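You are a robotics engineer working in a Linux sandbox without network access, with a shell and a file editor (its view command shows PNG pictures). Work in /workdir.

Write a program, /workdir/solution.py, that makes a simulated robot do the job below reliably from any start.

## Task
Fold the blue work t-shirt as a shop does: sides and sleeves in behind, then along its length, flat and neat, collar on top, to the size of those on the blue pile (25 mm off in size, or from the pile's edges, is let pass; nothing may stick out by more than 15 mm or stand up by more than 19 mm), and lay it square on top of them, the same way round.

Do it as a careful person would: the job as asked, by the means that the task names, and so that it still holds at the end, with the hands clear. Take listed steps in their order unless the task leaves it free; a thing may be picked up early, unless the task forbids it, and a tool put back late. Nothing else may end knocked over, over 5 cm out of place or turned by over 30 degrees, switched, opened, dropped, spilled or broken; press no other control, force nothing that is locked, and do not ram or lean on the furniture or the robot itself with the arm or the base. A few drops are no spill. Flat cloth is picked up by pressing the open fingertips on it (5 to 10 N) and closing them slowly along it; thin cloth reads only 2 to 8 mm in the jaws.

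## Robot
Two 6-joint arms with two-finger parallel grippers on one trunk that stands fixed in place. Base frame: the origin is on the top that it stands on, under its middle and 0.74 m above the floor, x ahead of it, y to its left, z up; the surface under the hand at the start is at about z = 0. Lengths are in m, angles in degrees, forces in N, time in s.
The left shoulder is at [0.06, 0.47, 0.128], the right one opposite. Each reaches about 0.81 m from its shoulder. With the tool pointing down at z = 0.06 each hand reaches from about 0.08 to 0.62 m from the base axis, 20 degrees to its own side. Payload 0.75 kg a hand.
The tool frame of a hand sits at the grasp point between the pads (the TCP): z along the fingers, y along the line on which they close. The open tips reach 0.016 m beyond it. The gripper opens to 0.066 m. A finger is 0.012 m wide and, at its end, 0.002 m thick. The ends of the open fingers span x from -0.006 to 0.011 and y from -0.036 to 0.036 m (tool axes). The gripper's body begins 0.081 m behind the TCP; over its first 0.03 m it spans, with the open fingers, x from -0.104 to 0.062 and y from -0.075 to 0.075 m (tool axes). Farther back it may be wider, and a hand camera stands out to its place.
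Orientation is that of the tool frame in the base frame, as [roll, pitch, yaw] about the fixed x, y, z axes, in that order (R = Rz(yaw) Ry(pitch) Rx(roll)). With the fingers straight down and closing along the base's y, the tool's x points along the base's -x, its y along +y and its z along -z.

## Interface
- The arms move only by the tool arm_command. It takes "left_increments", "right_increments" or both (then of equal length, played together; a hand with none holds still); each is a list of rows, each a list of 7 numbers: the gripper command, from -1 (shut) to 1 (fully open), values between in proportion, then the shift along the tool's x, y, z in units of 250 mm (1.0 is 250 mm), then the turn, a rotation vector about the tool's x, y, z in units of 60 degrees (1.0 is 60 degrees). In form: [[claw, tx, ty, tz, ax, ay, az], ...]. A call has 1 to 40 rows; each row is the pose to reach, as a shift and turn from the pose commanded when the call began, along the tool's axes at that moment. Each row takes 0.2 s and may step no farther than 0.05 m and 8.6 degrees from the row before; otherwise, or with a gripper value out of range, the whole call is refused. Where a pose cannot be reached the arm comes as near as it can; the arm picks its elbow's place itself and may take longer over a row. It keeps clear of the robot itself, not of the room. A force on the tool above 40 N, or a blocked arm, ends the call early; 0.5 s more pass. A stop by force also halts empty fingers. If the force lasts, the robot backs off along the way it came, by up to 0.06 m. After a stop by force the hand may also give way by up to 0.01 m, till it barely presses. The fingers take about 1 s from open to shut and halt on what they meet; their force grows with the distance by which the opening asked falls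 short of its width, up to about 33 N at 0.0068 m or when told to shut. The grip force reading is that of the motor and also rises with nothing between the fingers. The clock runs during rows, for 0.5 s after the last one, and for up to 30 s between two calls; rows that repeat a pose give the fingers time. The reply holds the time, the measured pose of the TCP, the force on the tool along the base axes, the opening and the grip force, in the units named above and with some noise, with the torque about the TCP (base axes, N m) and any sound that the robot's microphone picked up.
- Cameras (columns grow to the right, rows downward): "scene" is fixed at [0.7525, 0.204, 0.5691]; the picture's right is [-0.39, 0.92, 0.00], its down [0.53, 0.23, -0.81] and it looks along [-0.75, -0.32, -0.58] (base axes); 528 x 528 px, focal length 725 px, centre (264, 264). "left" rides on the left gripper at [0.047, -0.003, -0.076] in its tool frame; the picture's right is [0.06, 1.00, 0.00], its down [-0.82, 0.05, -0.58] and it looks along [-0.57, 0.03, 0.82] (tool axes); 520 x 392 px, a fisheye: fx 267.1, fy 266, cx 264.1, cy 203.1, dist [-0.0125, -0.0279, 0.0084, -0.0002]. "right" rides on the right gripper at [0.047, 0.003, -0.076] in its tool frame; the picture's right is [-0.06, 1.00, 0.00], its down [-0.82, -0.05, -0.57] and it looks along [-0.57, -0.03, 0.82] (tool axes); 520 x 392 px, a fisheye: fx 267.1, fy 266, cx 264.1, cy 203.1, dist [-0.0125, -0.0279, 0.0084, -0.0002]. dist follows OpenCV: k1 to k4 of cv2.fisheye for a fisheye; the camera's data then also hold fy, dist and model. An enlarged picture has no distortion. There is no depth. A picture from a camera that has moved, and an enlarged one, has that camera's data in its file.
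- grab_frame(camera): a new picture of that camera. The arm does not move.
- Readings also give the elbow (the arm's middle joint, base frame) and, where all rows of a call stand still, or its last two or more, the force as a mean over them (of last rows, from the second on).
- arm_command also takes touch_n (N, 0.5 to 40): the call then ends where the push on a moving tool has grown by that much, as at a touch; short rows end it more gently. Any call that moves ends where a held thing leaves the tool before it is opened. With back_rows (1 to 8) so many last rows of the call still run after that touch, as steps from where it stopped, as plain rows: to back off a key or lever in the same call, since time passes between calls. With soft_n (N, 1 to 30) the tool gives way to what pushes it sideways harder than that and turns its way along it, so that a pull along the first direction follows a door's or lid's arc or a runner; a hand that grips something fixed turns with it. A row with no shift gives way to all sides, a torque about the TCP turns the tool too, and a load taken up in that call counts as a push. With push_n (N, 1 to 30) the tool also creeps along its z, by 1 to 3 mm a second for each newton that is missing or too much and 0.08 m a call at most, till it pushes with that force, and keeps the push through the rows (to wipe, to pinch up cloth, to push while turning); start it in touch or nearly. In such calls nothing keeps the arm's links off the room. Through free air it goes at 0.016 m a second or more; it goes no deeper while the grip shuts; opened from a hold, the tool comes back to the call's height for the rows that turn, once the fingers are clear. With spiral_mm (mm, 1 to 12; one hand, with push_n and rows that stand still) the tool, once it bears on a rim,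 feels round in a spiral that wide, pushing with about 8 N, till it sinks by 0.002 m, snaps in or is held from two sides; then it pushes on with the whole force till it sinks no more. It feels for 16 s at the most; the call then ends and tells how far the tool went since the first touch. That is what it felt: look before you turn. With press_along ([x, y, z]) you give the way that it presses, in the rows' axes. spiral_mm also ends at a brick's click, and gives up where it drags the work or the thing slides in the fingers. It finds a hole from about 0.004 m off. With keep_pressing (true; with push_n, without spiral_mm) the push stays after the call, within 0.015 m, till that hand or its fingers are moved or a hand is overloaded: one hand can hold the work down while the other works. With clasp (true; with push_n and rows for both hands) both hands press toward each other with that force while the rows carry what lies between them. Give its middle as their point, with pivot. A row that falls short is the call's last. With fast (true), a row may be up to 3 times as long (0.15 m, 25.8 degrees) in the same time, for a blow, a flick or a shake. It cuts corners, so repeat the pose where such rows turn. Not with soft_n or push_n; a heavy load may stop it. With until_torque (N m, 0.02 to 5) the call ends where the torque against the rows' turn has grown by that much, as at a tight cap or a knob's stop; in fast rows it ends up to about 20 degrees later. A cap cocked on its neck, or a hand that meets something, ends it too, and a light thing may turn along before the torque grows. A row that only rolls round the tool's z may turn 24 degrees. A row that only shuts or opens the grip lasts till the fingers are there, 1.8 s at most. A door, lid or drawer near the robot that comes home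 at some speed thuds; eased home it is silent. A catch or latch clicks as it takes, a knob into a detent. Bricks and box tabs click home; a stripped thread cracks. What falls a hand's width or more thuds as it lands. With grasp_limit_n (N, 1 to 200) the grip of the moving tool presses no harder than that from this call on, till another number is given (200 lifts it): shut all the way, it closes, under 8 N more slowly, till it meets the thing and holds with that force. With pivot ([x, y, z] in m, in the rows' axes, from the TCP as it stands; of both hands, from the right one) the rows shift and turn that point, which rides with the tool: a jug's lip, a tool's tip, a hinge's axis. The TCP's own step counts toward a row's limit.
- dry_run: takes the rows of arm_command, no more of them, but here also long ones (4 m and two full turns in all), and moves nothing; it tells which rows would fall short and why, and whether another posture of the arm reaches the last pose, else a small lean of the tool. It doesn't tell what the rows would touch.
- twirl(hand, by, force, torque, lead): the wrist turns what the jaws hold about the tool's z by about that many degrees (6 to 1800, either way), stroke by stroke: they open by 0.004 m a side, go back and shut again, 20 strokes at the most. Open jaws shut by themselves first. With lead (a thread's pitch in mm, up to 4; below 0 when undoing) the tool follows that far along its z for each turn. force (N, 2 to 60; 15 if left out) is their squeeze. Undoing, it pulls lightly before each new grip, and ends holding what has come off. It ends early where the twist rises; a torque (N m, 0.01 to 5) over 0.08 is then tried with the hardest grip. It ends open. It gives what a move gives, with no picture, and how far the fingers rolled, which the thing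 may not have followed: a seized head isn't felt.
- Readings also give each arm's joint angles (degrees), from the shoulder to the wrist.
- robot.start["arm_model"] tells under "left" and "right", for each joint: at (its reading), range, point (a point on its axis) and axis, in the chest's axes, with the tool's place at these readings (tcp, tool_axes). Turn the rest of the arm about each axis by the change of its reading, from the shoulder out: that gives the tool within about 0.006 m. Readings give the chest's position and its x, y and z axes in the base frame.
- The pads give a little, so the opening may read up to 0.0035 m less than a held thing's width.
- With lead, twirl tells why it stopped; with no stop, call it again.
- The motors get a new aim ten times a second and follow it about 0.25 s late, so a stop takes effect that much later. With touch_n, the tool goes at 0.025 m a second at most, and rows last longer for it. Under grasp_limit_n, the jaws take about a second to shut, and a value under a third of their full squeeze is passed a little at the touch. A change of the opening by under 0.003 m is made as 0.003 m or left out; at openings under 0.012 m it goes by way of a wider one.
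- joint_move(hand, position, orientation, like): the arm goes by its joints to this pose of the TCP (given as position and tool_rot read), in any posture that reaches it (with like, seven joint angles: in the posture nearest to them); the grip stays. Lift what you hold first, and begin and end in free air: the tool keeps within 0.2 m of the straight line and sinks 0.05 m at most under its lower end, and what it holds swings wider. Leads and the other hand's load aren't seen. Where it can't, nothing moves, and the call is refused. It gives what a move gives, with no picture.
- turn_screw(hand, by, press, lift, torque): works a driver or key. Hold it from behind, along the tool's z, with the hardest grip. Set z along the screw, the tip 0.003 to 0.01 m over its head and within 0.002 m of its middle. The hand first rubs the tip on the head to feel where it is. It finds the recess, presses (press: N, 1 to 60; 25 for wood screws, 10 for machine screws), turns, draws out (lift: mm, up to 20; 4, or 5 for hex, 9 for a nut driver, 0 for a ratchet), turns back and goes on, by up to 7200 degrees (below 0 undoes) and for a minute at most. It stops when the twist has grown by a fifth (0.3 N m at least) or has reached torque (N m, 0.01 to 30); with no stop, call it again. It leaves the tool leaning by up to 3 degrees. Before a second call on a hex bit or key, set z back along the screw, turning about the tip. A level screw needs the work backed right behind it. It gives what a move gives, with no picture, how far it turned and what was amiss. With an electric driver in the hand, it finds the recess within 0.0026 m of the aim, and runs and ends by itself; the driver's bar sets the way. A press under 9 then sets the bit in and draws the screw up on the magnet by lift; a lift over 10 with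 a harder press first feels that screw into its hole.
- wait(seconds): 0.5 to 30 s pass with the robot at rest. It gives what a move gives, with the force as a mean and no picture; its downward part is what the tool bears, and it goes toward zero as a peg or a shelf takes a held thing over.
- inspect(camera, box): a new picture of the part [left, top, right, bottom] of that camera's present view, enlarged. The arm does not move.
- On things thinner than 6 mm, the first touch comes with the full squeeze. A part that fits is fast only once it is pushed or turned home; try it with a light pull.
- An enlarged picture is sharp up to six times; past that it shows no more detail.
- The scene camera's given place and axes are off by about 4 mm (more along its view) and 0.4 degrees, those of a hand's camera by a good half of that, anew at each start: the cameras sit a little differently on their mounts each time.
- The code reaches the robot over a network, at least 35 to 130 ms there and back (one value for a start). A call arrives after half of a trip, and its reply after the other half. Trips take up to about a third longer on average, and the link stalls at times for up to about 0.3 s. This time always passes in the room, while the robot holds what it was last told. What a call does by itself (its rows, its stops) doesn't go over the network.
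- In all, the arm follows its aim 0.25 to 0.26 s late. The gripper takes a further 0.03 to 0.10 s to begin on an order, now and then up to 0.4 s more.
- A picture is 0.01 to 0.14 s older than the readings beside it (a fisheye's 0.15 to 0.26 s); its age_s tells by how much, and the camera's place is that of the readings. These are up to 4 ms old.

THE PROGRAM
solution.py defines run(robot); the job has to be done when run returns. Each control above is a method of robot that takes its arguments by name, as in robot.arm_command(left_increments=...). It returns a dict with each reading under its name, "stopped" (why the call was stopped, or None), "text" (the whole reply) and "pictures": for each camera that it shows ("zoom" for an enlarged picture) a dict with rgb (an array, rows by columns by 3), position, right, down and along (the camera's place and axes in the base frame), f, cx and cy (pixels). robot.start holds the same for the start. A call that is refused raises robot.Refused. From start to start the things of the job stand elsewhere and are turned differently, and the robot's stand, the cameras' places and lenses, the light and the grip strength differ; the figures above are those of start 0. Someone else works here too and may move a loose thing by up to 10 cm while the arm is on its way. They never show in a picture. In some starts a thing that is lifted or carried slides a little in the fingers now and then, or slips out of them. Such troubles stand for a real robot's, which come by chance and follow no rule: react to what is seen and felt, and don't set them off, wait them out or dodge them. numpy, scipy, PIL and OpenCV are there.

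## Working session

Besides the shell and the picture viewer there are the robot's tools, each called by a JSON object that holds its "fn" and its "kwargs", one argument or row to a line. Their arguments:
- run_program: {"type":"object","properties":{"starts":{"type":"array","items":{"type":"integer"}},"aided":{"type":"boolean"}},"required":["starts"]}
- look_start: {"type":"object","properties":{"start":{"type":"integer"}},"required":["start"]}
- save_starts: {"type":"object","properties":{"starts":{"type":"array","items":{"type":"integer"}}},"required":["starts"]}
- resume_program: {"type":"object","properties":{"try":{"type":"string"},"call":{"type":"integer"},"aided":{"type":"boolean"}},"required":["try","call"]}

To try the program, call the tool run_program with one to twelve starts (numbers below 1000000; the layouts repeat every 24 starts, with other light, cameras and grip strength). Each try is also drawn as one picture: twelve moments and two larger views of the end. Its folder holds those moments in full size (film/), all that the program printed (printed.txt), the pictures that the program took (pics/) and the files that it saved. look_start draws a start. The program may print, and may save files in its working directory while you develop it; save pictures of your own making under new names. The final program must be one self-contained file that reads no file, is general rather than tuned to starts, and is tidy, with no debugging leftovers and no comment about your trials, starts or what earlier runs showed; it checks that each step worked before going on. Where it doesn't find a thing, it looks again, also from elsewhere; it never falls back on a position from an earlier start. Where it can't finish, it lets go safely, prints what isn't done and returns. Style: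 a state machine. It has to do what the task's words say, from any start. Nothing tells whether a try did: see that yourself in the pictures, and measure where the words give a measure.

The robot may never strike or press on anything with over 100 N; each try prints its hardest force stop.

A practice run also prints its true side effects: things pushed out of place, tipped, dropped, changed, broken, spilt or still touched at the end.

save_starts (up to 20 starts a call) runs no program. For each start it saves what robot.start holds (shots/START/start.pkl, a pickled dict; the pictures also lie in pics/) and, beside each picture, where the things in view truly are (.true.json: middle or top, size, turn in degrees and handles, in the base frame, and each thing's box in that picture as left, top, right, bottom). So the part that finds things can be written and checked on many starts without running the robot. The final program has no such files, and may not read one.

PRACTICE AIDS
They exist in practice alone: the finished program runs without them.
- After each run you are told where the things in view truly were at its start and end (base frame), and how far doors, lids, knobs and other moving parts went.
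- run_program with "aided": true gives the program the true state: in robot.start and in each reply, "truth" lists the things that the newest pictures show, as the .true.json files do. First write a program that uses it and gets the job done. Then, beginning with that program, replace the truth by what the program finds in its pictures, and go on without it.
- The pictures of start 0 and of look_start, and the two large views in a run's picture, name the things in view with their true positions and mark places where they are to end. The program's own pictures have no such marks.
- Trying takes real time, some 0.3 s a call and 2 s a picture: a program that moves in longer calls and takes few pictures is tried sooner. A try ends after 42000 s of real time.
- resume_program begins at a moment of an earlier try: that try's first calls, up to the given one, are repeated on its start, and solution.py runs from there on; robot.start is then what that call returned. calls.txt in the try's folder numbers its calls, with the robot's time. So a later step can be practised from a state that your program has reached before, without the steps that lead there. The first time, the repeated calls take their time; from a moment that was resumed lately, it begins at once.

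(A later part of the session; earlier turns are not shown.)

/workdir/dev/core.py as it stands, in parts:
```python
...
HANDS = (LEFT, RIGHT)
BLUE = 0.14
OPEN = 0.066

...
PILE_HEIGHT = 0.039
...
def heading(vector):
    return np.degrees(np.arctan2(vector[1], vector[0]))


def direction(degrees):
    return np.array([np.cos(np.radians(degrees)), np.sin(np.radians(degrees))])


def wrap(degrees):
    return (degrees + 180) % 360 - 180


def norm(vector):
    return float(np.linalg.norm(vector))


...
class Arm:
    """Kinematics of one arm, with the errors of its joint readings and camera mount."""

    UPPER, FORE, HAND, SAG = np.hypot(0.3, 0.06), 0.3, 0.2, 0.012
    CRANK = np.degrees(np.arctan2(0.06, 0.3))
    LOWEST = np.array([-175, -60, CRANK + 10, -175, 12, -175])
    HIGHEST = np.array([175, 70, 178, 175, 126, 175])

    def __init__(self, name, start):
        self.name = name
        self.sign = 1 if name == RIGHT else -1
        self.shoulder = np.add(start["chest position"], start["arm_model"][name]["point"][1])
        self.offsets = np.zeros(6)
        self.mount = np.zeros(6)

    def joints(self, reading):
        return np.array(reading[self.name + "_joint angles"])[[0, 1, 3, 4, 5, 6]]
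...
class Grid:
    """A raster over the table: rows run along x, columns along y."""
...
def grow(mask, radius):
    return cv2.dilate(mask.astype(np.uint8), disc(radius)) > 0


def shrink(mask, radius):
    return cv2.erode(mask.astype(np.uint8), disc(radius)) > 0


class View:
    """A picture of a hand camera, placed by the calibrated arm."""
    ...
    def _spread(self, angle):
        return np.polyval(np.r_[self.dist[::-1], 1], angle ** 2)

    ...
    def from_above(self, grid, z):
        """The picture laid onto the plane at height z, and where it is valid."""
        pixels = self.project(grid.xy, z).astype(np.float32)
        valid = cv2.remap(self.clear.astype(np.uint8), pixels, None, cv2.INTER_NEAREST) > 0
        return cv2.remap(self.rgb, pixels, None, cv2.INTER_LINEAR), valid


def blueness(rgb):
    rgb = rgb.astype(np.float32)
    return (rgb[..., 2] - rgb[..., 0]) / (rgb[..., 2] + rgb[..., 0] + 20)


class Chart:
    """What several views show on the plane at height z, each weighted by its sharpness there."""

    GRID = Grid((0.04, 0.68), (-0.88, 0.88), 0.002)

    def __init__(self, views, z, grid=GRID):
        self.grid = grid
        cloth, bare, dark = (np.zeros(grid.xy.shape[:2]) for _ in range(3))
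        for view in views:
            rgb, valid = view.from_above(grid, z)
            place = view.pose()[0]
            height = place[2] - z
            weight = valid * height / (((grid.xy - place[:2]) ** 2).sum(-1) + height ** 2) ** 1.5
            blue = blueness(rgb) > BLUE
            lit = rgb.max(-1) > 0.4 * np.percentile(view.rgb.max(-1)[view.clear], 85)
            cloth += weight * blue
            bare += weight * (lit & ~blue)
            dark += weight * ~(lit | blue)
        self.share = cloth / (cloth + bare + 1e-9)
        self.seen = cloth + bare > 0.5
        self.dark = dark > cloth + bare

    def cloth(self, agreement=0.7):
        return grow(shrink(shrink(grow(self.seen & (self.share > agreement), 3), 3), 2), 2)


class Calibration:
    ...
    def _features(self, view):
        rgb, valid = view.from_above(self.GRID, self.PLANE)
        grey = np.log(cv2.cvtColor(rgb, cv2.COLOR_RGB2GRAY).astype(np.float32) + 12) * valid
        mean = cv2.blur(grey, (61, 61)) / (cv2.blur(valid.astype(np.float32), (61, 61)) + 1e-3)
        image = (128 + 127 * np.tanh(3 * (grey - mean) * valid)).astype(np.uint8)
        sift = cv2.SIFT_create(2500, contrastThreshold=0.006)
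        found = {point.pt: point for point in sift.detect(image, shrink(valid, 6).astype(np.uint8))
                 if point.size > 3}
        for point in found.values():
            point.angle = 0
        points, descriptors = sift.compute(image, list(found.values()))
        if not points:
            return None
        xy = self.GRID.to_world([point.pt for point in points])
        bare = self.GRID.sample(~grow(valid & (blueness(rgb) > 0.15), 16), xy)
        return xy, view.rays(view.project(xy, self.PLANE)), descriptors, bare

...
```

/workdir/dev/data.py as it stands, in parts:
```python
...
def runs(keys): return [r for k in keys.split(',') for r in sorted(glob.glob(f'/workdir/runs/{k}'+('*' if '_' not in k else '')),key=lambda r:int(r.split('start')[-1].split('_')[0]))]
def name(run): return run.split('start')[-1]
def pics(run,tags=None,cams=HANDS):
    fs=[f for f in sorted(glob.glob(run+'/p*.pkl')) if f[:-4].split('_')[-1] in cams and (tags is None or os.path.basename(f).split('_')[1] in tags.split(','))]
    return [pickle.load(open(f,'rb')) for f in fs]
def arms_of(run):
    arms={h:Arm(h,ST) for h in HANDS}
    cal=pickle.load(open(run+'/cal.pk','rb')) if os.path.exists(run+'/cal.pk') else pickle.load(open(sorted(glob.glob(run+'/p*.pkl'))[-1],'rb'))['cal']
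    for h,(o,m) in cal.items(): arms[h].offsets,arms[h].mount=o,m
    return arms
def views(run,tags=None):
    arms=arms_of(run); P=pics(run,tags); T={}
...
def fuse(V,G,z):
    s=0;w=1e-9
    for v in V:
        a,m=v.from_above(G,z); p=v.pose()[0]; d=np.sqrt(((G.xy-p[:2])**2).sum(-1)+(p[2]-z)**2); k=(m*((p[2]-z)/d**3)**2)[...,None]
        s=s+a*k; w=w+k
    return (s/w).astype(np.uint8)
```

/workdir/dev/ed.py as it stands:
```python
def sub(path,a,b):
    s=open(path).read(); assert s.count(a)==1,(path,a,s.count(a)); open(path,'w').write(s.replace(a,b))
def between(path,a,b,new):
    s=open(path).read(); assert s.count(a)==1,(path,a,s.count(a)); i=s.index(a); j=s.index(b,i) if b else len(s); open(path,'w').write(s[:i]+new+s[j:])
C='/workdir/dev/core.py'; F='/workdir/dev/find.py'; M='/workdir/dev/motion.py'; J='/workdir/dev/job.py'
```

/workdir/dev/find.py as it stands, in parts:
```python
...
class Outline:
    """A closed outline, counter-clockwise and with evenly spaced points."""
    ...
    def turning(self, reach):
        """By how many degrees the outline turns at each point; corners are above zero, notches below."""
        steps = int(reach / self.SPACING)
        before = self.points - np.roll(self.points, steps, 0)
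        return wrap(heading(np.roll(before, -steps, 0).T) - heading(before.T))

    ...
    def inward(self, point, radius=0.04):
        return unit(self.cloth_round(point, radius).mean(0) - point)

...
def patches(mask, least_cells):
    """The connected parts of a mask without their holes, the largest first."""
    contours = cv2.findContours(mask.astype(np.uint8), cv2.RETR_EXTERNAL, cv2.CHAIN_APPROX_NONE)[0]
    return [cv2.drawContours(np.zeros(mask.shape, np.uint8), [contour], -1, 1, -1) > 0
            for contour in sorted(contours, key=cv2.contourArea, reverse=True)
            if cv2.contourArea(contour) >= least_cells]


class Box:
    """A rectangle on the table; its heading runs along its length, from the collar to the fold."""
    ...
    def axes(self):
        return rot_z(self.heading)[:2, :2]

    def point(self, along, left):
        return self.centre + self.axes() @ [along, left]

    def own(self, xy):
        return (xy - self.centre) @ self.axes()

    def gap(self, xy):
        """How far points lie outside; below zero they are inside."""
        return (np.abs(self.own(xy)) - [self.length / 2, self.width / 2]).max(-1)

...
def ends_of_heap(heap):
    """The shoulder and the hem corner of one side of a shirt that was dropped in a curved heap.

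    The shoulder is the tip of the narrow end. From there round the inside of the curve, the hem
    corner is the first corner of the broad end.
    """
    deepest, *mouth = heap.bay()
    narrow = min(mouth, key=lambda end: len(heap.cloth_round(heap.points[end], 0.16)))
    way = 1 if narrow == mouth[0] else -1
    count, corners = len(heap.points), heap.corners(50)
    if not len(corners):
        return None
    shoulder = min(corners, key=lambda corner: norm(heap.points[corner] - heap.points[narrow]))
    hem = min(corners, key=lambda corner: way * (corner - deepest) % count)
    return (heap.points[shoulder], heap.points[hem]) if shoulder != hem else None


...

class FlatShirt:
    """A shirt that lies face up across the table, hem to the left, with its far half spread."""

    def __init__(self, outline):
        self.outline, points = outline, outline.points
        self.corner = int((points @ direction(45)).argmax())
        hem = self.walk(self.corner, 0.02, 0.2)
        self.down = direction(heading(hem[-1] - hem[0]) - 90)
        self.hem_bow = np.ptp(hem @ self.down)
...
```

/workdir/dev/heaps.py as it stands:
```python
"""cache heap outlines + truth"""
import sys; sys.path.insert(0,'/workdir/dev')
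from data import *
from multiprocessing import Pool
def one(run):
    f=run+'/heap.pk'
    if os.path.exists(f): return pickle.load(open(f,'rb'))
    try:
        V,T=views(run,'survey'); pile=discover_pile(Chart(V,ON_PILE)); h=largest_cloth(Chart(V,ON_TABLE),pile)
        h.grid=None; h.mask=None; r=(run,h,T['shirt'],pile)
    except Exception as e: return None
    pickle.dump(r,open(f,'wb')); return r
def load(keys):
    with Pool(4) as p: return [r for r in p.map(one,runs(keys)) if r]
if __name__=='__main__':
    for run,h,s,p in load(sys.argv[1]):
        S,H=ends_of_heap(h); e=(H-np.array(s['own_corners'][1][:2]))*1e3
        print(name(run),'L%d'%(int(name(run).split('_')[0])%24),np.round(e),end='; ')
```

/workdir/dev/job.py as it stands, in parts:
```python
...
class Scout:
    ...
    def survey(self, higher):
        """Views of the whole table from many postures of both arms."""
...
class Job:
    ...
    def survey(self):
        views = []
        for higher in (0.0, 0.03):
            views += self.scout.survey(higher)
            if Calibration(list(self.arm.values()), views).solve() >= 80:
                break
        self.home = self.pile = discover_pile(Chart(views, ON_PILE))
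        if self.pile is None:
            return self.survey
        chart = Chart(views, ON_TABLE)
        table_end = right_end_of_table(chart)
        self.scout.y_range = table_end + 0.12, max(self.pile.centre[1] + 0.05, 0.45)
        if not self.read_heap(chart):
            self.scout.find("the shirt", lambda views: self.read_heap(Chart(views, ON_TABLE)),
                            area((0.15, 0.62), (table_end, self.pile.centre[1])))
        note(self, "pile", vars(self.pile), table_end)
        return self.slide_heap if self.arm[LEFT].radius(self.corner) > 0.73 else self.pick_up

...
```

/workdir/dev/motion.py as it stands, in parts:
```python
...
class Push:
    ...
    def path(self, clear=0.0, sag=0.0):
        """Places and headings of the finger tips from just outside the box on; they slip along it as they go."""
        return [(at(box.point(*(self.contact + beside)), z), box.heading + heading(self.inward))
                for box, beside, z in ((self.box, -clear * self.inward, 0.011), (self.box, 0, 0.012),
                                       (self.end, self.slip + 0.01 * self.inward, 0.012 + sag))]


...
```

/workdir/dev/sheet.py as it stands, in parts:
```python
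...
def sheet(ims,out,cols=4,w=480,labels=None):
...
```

```bash
cd /workdir && python - <<'E'
import sys; sys.path.insert(0,'dev')
from ed import *
sub(C,"BLUE = 0.14\n","BLUE = 0.185\n")
sub(C,'''with the errors of its joint readings and camera mount."""''','''with the errors of its joint readings and of its camera's mount and colours."""''')
sub(C,"        self.mount = np.zeros(6)\n","        self.mount = np.zeros(6)\n        self.cast = -0.05\n")
sub(C,'''class Chart:''','''def balance_colours(views):
    """Takes each camera's colour cast from the light table top."""
    for arm in {view.arm for view in views}:
        pixels = np.concatenate([view.rgb[view.clear][::7] for view in views if view.arm is arm])
        light = pixels.max(-1)
        arm.cast = float(np.median(blueness(pixels[(light > 0.8 * np.percentile(light, 85)) & (light < 252)])))


class Chart:''')
sub(C,"            blue = blueness(rgb) > BLUE\n","            blue = blueness(rgb) - view.arm.cast > BLUE\n")
sub(C,"(blueness(rgb) > 0.15)","(blueness(rgb) - view.arm.cast > BLUE)")
sub(J,"            views += self.scout.survey(higher)\n","            views += self.scout.survey(higher)\n            balance_colours(views)\n")
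sub(F,'''    count, corners = len(heap.points), heap.corners(50)
''','''    count, corners = len(heap.points), heap.corners(42)
    corners = corners[heap.turning(0.05)[corners] > 42]
''')
sub('dev/data.py',"    return arms\n","""    f=run+'/cast.pk'
    if not os.path.exists(f):
        balance_colours([View(arms[p['cam']],p,p['read']) for p in pics(run,'survey')]); pickle.dump({h:a.cast for h,a in arms.items()},open(f,'wb'))
    for h,c in pickle.load(open(f,'rb')).items(): arms[h].cast=c
    return arms
""")
E
rm runs/*/heap.pk; python dev/heaps.py 031,033,034,035,036; python - <<'E'
import sys; sys.path.insert(0,'/workdir/dev')
from heaps import *
R=load('031,033,034,035,036'); a=np.array([(p.length,p.width) for _,_,_,p in R]); print(); print(a.mean(0),a.std(0),a.min(0),a.max(0))
ims=[];L=[]
for run,h,s,p in R[-24:][::2]:
    st=pickle.load(open(glob.glob(run+'/s*_spread.pk')[0],'rb')); B=Box(**st[1]['pile']); n0=int(glob.glob(run+'/s*_spread.pk')[0].split('/')[-1][1:4])
    arms=arms_of(run); P=[q for q in pics(run,'plan,fetchpile') if q['n']<=n0]; last=max([q['n'] for q in pics(run,'hover') if q['n']<n0]); P=[q for q in P if q['n']>last]
    V=[View(arms[q['cam']],q,q['read']) for q in P]
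    G=Grid((-.18,.12),(-.18,.12),.001); own=G.xy.copy(); G.xy=B.centre+own@B.axes().T
    im=np.clip(fuse(V,G,.04)*1.8,0,255).astype(np.uint8)
    import re; H=np.array(eval(re.search(r'truth spread own (.*) N ',open(run+'/log.txt').read())[1]))[1]
    cv2.circle(im,tuple(np.rint((B.own(H[:2])-G.origin)[::-1]/.001).astype(int).tolist()),3,(255,0,0))
    ims.append(im[::-1,::-1].copy());L.append(name(run))
sheet(ims,'/workdir/viz/s.png',4,420,L)
E
```

```text
606 L6 [1. 3.]; 608 L8 [-0.  2.]; 614 L14 [8. 3.]; 615 L15 [-3.  0.]; 616 L16 [3. 2.]; 617 L17 [-2.  0.]; 618 L18 [-3.  4.]; 619 L19 [2. 6.]; 620 L20 [6. 0.]; 621 L21 [ 6. -9.]; 622 L22 [-2. -4.]; 623 L23 [3. 2.]; 624 L0 [-1.  1.]; 625 L1 [3. 5.]; 626 L2 [7. 7.]; 627 L3 [3. 1.]; 628 L4 [-1. -3.]; 629 L5 [7. 2.]; 631 L7 [5. 9.]; 633 L9 [-4.  2.]; 634 L10 [ 4. -5.]; 635 L11 [-8. -3.]; 636 L12 [ 1. -2.]; 637 L13 [0. 6.]; 640 L16 [2. 1.]; 641 L17 [-1.  1.]; 642 L18 [-2.  2.]; 643 L19 [0. 7.]; 644 L20 [ 5. -2.]; 645 L21 [ 4. -9.]; 646 L22 [-6. -5.]; 647 L23 [5. 4.]; 648 L0 [-1.  1.]; 649 L1 [0. 2.]; 650 L2 [6. 5.]; 651 L3 [1. 0.]; 652 L4 [-2. -3.]; 653 L5 [ 9. -2.]; 654 L6 [6. 6.]; 655 L7 [5. 8.]; 656 L8 [1. 3.]; 657 L9 [-3. -1.]; 658 L10 [ 2. -6.]; 659 L11 [-7. -2.]; 660 L12 [ 1. -1.]; 661 L13 [1. 7.]; 662 L14 [9. 3.]; 663 L15 [-4. -2.]; 664 L16 [3. 4.]; 665 L17 [-2. -0.]; 666 L18 [-3.  3.]; 667 L19 [ 4. 12.]; 668 L20 [ 6. -1.]; 669 L21 [ 9. -9.]; 670 L22 [-7. -3.]; 671 L23 [5. 6.]; 672 L0 [-0.  3.]; 673 L1 [3. 3.]; 674 L2 [7. 6.]; 675 L3 [ 1. -0.]; 
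[0.35  0.278] [0.005 0.004] [0.341 0.272] [0.362 0.289]
```

View /workdir/viz/s.png

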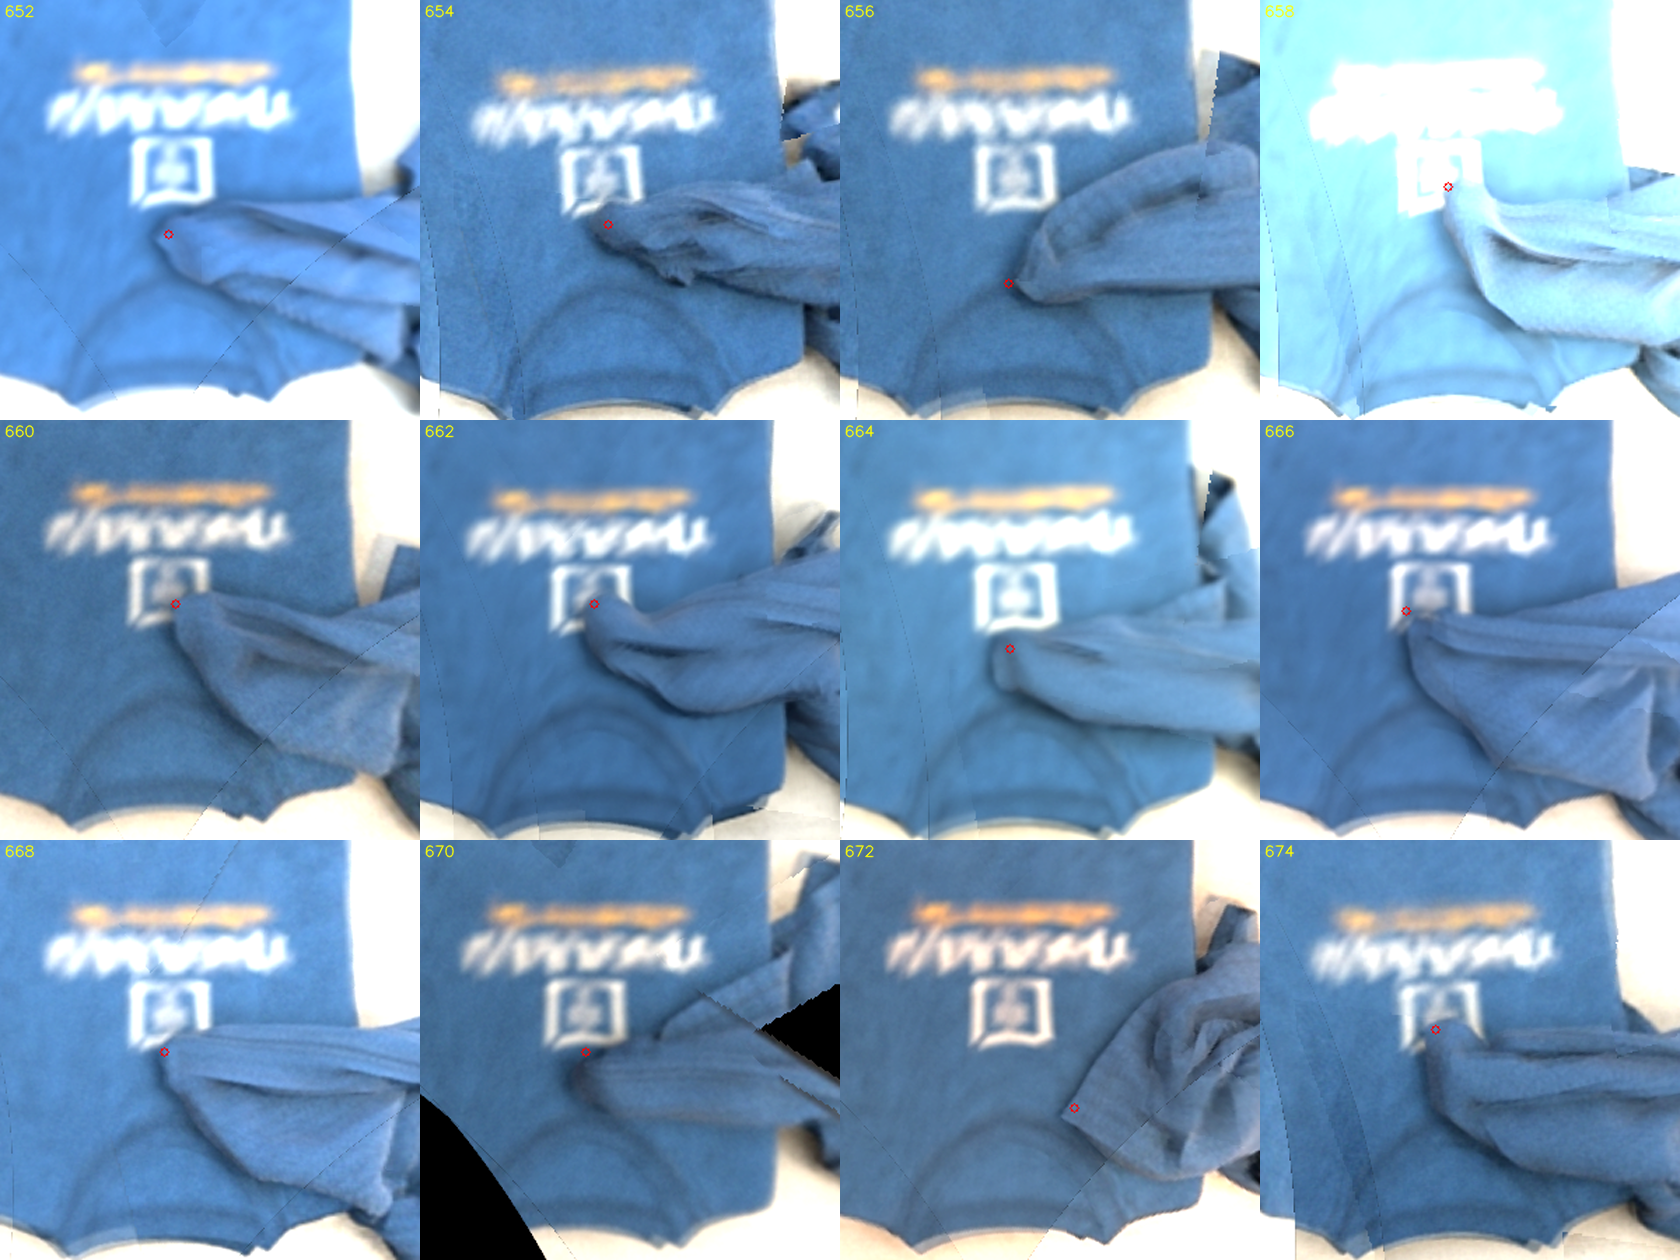

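```bash
cd /workdir && cat > dev/rest.py <<'E'
import sys,re; sys.path.insert(0,'/workdir/dev')
from data import *
def case(run):
    f=glob.glob(run+'/s*_spread.pk')[0]; st=pickle.load(open(f,'rb')); B=Box(**st[1]['pile']); n0=int(f.split('/')[-1][1:4])
    arms=arms_of(run); P=[q for q in pics(run,'plan,fetchpile') if q['n']<=n0]; last=max([q['n'] for q in pics(run,'hover') if q['n']<n0]); P=[q for q in P if q['n']>last]
    H=np.array(eval(re.search(r'truth spread own (.*) N ',open(run+'/log.txt').read())[1]))[1]
    return [View(arms[q['cam']],q,q['read']) for q in P],B,H
E
python - <<'E'
import sys; sys.path.insert(0,'/workdir/dev')
from rest import *
ims=[];L=[]
for run in runs('035,036')[::2]:
    V,B,H=case(run)
    G=Grid((-.18,.12),(-.18,.12),.002); own=G.xy.copy(); G.xy=B.centre+own@B.axes().T
    s=0;w=1e-9
    for v in V:
        a,m=v.from_above(G,.04); a=cv2.GaussianBlur(a.astype(np.float32),(0,0),1.2); h=(a[...,1]-a[...,0])/np.maximum(a[...,2]-a[...,0],5); b=blueness(a)-v.arm.cast>.25
        ref=m&b&(own[...,1]>.02)&(own[...,1]<.12)
        if ref.sum()<200: continue
        s=s+(h-np.median(h[ref]))*(m&b); w=w+(m&b)
    im=cv2.applyColorMap(np.clip(128-1000*s/w,0,255).astype(np.uint8),cv2.COLORMAP_JET)[...,::-1].copy()
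    cv2.circle(im,tuple(np.rint((B.own(H[:2])-G.origin)[::-1]/.002).astype(int).tolist()),2,(0,0,0))
    ims.append(im[::-1,::-1].copy());L.append(name(run))
sheet(ims,'/workdir/viz/s.png',4,360,L)
E
```

```text
(no output)
```

View /workdir/viz/s.png

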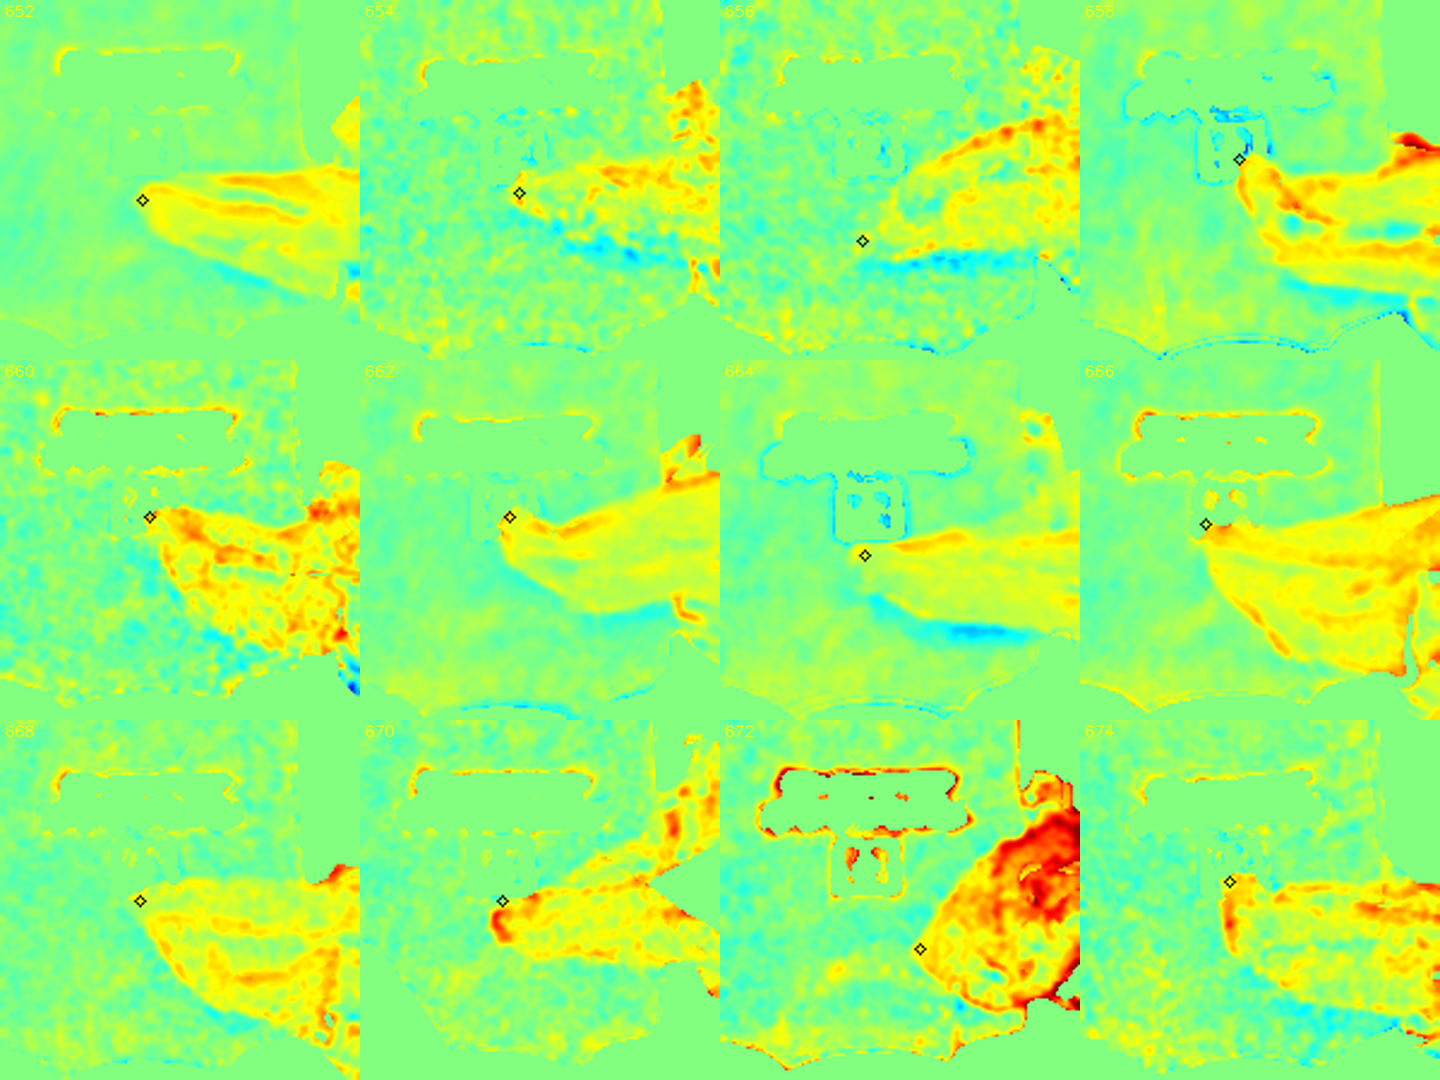

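```bash
cd /workdir && python - <<'E'
import sys; sys.path.insert(0,'dev')
from ed import *
sub(F,'''class FlatShirt:''','''def corner_on_pile(views, pile):
    """The tip of the cloth that lies on the pile from the right, and the way into it. It is a less green blue."""
    grid = Grid(*zip(pile.centre - 0.2, pile.centre + 0.2), 0.002)
    top = pile.gap(grid.xy) < -0.02
    left_part = top & (pile.own(grid.xy)[..., 1] > 0.02)
    total, count = np.zeros((2, *top.shape), np.float32)
    for view in views:
        rgb, valid = view.from_above(grid, PILE_HEIGHT)
        rgb = cv2.GaussianBlur(rgb.astype(np.float32), (0, 0), 1.2)
        hue = (rgb[..., 1] - rgb[..., 0]) / np.maximum(rgb[..., 2] - rgb[..., 0], 5)
        plain = top & shrink(valid & (blueness(rgb) - view.arm.cast > BLUE + 0.05), 1)
        if (plain & left_part).sum() > 500:
            total += plain * np.clip(np.median(hue[plain & left_part]) - hue, -0.02, 0.06)
            count += plain
    shirt = cv2.GaussianBlur(total, (0, 0), 2) > 0.019 * (cv2.GaussianBlur(count, (0, 0), 2) + 0.1)
    found = patches(grow(shrink(shrink(grow(shirt & top, 1), 1), 3), 3), 300)
    if not found:
        return None
    outline = Outline(grid, found[0])
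    corner = outline.points[(outline.points @ direction(pile.heading + 72)).argmax()]
    return corner, outline.inward(corner, 0.05)


class FlatShirt:''')
E
python - <<'E'
import sys; sys.path.insert(0,'/workdir/dev')
from rest import *
ims=[];L=[];E=[]
for run in runs('031,033,034,035,036'):
    V,B,H=case(run); r=corner_on_pile(V,B)
    if r is None: print(name(run),None); continue
    c,w=r; e=(c-H[:2])*1e3; E.append(e); print(name(run),np.round(e),'%.0f'%heading(w),end='; ')
    if norm(e)>17 and len(ims)<15:
        G=Grid(*zip(B.centre-.14,B.centre+.08),.001); im=np.clip(fuse(V,G,.04)*1.5,0,255).astype(np.uint8)
        for q,col in((H[:2],(255,0,0)),(c,(255,255,0)),(c+.02*w,(0,255,0))): cv2.circle(im,tuple(np.rint((q-G.origin)[::-1]/.001).astype(int).tolist()),2,col)
        ims.append(im[::-1,::-1].copy());L.append(name(run))
print(np.mean(E,0),np.std(E,0)); sheet(ims,'/workdir/viz/s.png',5,300,L)
E
```

```text
606 None
608 [-28. -91.] -101; 614 [3. 6.] -100; 615 [ -1. -32.] -96; 616 [4. 6.] -104; 617 [7. 2.] -103; 618 [-8. -4.] -100; 619 [ 7. 12.] -96; 620 [-49. -39.] -112; 621 [-29. -40.] -102; 622 [ -7. -32.] -118; 623 [ 55. -26.] -121; 624 [ 21. -52.] -99; 625 None
626 [-45. -45.] -133; 627 [-27.   2.] -80; 628 [ 1. -9.] -102; 629 [-26.   4.] -116; 631 [-84.  62.] -71; 633 [-4.  6.] -102; 634 [-36. -28.] -75; 635 [ -9. -26.] -128; 636 [-1.  5.] -113; 637 [-10.   7.] -116; 640 [ 14. -36.] -79; 641 [-4. -0.] -134; 642 [-5. -3.] -120; 643 [2. 4.] -108; 644 [-23. -34.] -98; 645 [-1.  1.] -91; 646 [ -9. -61.] -99; 647 [46. 40.] -102; 648 [ 55. -39.] -109; 649 [ 12. -94.] -157; 650 [-4. 18.] -105; 651 [ 9. -0.] -140; 652 [5. 0.] -111; 653 [10.  8.] -122; 654 [ 17. -49.] -105; 655 [ 3. 15.] -138; 656 [ 28. -70.] -100; 657 [-9. 17.] -126; 658 [-3.  3.] -128; 659 None
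660 [-0.  6.] -113; 661 [-31. -42.] -101; 662 [-2. 11.] -121; 663 [2. 6.] -113; 664 [ 10. -21.] -105; 665 [-4.  2.] -127; 666 [-10.   5.] -113; 667 [-7. 14.] -107; 668 [-14.  -7.] -109; 669 [ 4. 13.] -95; 670 [-11.   9.] -102; 671 [ 52. -49.] -63; 672 [-2.  5.] -86; 673 [ -7. -18.] -88; 674 [-10.  10.] -124; 675 [-23.  -7.] -105; [ -3.13  -11.457] [23.569 29.394]
```

View /workdir/viz/s.png

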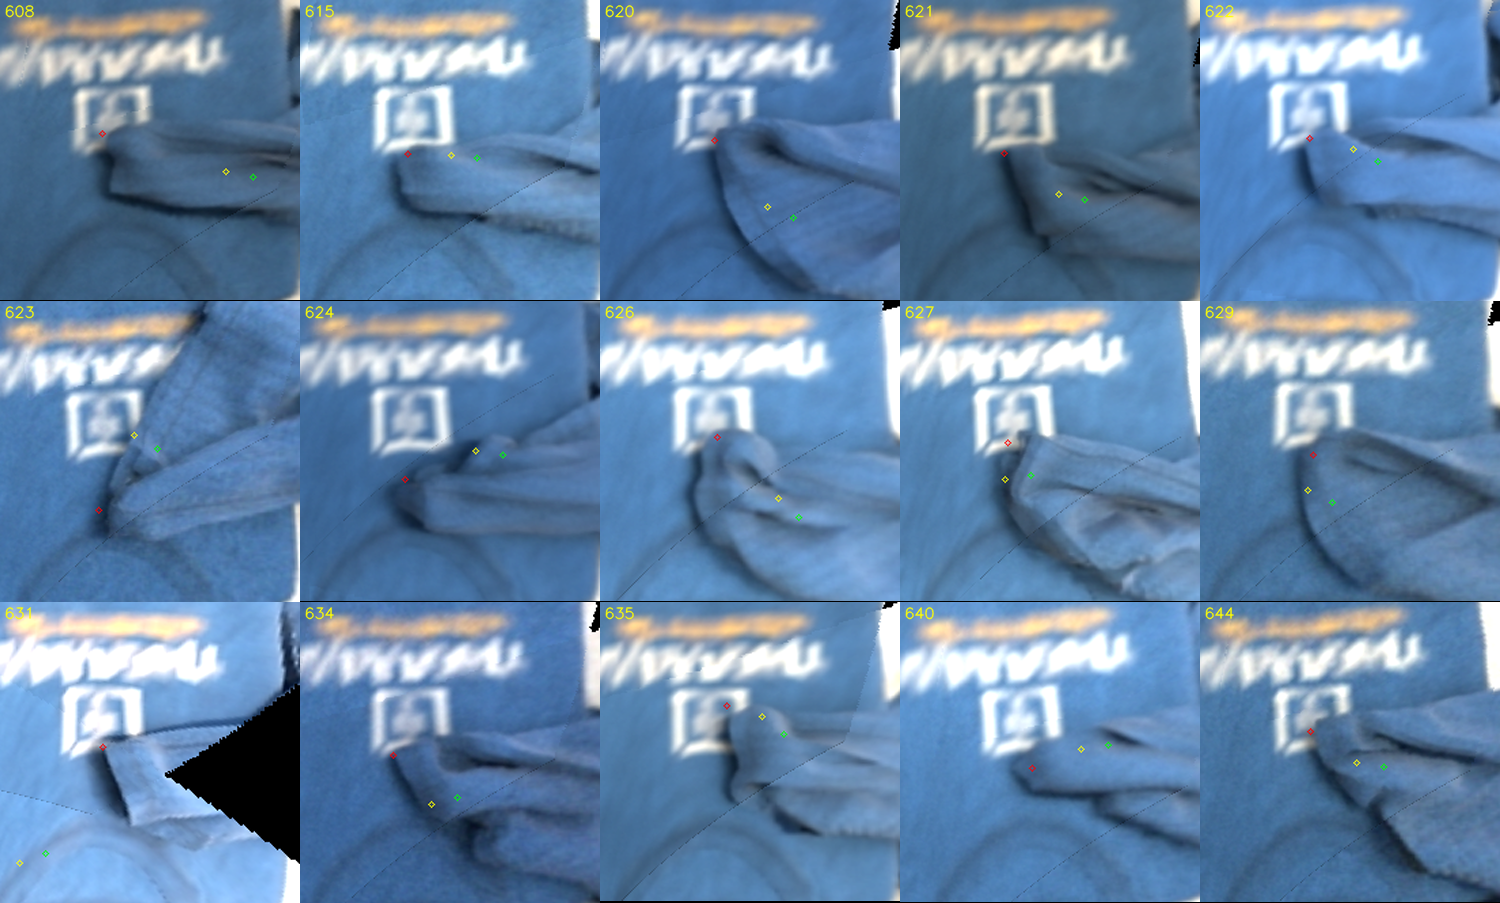

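```bash
cd /workdir && cat > /tmp/t.py <<'E'
import sys,itertools; sys.path.insert(0,'/workdir/dev')
from rest import *
def feats(views,pile):
    grid = Grid(*zip(pile.centre - 0.2, pile.centre + 0.2), 0.002)
    own=pile.own(grid.xy)
    top = pile.gap(grid.xy) < -0.02
    left_part = top & (own[..., 1] > 0.025)&(own[...,0]>-.11)&(own[...,0]<.01)&(own[...,1]<.09)
    total=np.zeros((3,*top.shape),np.float32); count=np.zeros(top.shape,np.float32)
    for view in views:
        rgb, valid = view.from_above(grid, PILE_HEIGHT)
        rgb = cv2.GaussianBlur(rgb.astype(np.float32), (0, 0), 1.2)
        f=np.array([(rgb[..., 1] - rgb[..., 0]) / np.maximum(rgb[..., 2] - rgb[..., 0], 5),np.log(rgb.sum(-1)+1),blueness(rgb)])
        valid=shrink(valid,2)
        if (valid&left_part).sum()<500: continue
        f-=np.median(f[:,valid&left_part],1)[:,None,None]
        plain = top & valid&~grow((f[1]>.2)&(f[2]<-.09),3)
        total+=f*plain; count+=plain
    return grid,own,top,total/(count+1e-6),count>0
try: D=pickle.load(open('/tmp/rest.pk','rb'))
except Exception:
    D=[]
    for run in runs('026,027,031,033,034,035,036'):
        try: V,B,H=case(run)
        except Exception: continue
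        D.append((name(run),B,H,*feats(V,B)))
    pickle.dump(D,open('/tmp/rest.pk','wb'))
if __name__=='__main__':
  print(len(D),'blind',np.mean([B.own(H[:2]) for _,B,H,*_ in D[-60:]],0),np.std([B.own(H[:2]) for _,B,H,*_ in D[-60:]],0))
  res=[]
  for a,b,c,ang in itertools.product((.03,.05),(.15,.25,.4),(.02,.035,.06,9),(70,)):
    E=[]
    for n,B,H,grid,own,top,f,ok in D[-60:]:
        s=np.clip(-f[0]/a+np.maximum(-f[1],0)/b-f[2]/c,-1,2.5).astype(np.float32)*ok
        m=cv2.GaussianBlur(s,(0,0),1.5)>cv2.GaussianBlur(ok.astype(np.float32),(0,0),1.5)+.02
        found=patches(grow(shrink(shrink(grow(m&top&(own[...,0]>-.12)&(own[...,0]<.04),1),1),3),3),200)
        if not found: E.append([99,99]); continue
        o=Outline(grid,found[0]); E.append((o.points[(o.points@direction(B.heading+ang)).argmax()]-H[:2])*1e3)
    E=np.array(E); d=np.linalg.norm(E-np.median(E,0),axis=1); res.append(((d>20).sum(),(d>35).sum(),np.median(d).round(1),a,b,c,ang,np.median(E,0).round().tolist()))
  for r in sorted(res)[:10]: print(*r)
E
python /tmp/t.py
```

```text
84 blind [-0.03  -0.003] [0.018 0.01 ]
5 5 9.1 0.05 0.4 0.06 70 [-4.0, 12.0]
7 6 8.9 0.03 0.4 0.06 70 [-5.0, 13.0]
11 8 9.3 0.03 0.25 9 70 [-4.0, 12.0]
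11 9 10.3 0.05 0.25 0.06 70 [-7.0, 15.0]
12 10 10.8 0.05 0.15 9 70 [-6.0, 14.0]
15 11 11.2 0.05 0.25 9 70 [-5.0, 12.0]
17 8 14.8 0.03 0.15 0.02 70 [-80.0, 60.0]
19 8 15.4 0.05 0.15 0.02 70 [-81.0, 60.0]
19 10 15.7 0.03 0.25 0.02 70 [-80.0, 58.0]
19 11 15.9 0.05 0.25 0.02 70 [-80.0, 58.0]
```

```bash
cd /workdir && cat > /tmp/t2.py <<'E'
import sys; sys.path.insert(0,'/tmp')
from t import *
res=[]
def tip(B,grid,own,top,f,ok,a,b,c,half,r,pr):
    s=(np.clip(-f[0]/a+np.maximum(-f[1],0)/b-f[2]/c,0.3,1.3)-.3).astype(np.float32)*ok
    k=Grid((-.04,.041),(-.04,.041),.002).xy; near=np.linalg.norm(k,axis=-1)<r; wedge=np.abs(wrap(heading(k.transpose(2,0,1))-B.heading+115))<half
    K=(near&wedge)/(near&wedge).sum()-(near&~wedge)/(near&~wedge).sum()
    S=cv2.filter2D(s,-1,K.astype(np.float32))-pr*(((own-[-.03,.005])/[.018,.012])**2).sum(-1)
    i=np.unravel_index(S.argmax(),S.shape); return grid.xy[i],S.max()
if __name__=='__main__':
  for p in itertools.product((.03,.05),(.25,.4),(.05,.1),(40,50),(.028,.04),(.004,.012)):
    E=np.array([(tip(B,grid,own,top,f,ok,*p)[0]-H[:2])*1e3 for n,B,H,grid,own,top,f,ok in D[-60:]])
    d=np.linalg.norm(E-np.median(E,0),axis=1); res.append((np.sqrt((d**2).mean()).round(1),(d>20).sum(),d.max().round(),*p,np.median(E,0).round().tolist()))
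  for r in sorted(res)[:10]: print(*r)
E
python /tmp/t2.py
```

```text
15.5 4 56.0 0.03 0.25 0.1 40 0.04 0.012 [-6.0, 17.0]
15.6 6 55.0 0.03 0.4 0.1 40 0.04 0.012 [-5.0, 14.0]
15.6 7 50.0 0.05 0.4 0.1 40 0.04 0.004 [-5.0, 15.0]
15.7 6 55.0 0.05 0.4 0.1 40 0.04 0.012 [-5.0, 15.0]
15.9 5 57.0 0.03 0.4 0.1 50 0.04 0.012 [-6.0, 12.0]
16.0 6 53.0 0.05 0.4 0.1 50 0.04 0.012 [-6.0, 13.0]
16.2 5 55.0 0.03 0.25 0.1 50 0.04 0.012 [-7.0, 14.0]
16.2 5 57.0 0.05 0.25 0.1 40 0.04 0.012 [-7.0, 17.0]
16.2 5 64.0 0.03 0.4 0.1 50 0.028 0.012 [-6.0, 11.0]
16.3 5 57.0 0.03 0.4 0.1 50 0.04 0.004 [-7.0, 12.0]
```

```bash
cd /workdir && cat > /tmp/t3.py <<'E'
import sys; sys.path.insert(0,'/tmp')
from t2 import *
p=(.04,.35,.1,45,.04,.006); R=[]
for n,B,H,grid,own,top,f,ok in D[-60:]:
    c,s=tip(B,grid,own,top,f,ok,*p); R.append((-norm(c-H[:2]-[-.006,.013]),n,B,H,c,s))
R.sort(key=lambda r:r[0]); print(np.round(sorted(r[-1] for r in R),2)); ims=[];L=[]
for _,n,B,H,c,s in R[:15]+R[15::9]:
    V=case(glob.glob('/workdir/runs/03[13456]_start'+n)[0])[0]
    G=Grid(*zip(B.centre-.14,B.centre+.08),.001); im=np.clip(fuse(V,G,.04)*1.5,0,255).astype(np.uint8)
    for q,col in((H[:2],(255,0,0)),(c,(255,255,0)),(c+.028*direction(-108),(0,255,0)),(B.point(-.03,-.009),(255,0,255))): cv2.circle(im,tuple(np.rint((q-G.origin)[::-1]/.001).astype(int).tolist()),2,col)
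    ims.append(im[::-1,::-1].copy());L.append(n+' %.2f'%s)
sheet(ims,'/workdir/viz/s.png',5,300,L)
E
python /tmp/t3.py
```

```text
[0.61 0.64 0.66 0.73 0.73 0.76 0.77 0.78 0.78 0.8  0.8  0.8  0.82 0.82 0.83 0.83 0.83 0.84 0.84 0.84 0.84 0.84 0.85 0.85 0.85 0.85 0.85 0.85 0.85 0.86 0.86 0.87 0.87 0.87 0.87 0.87 0.87 0.87 0.87
 0.88 0.88 0.88 0.88 0.88 0.88 0.88 0.88 0.88 0.88 0.88 0.89 0.89 0.89 0.9  0.9  0.9  0.91 0.91 0.91 0.92]
```

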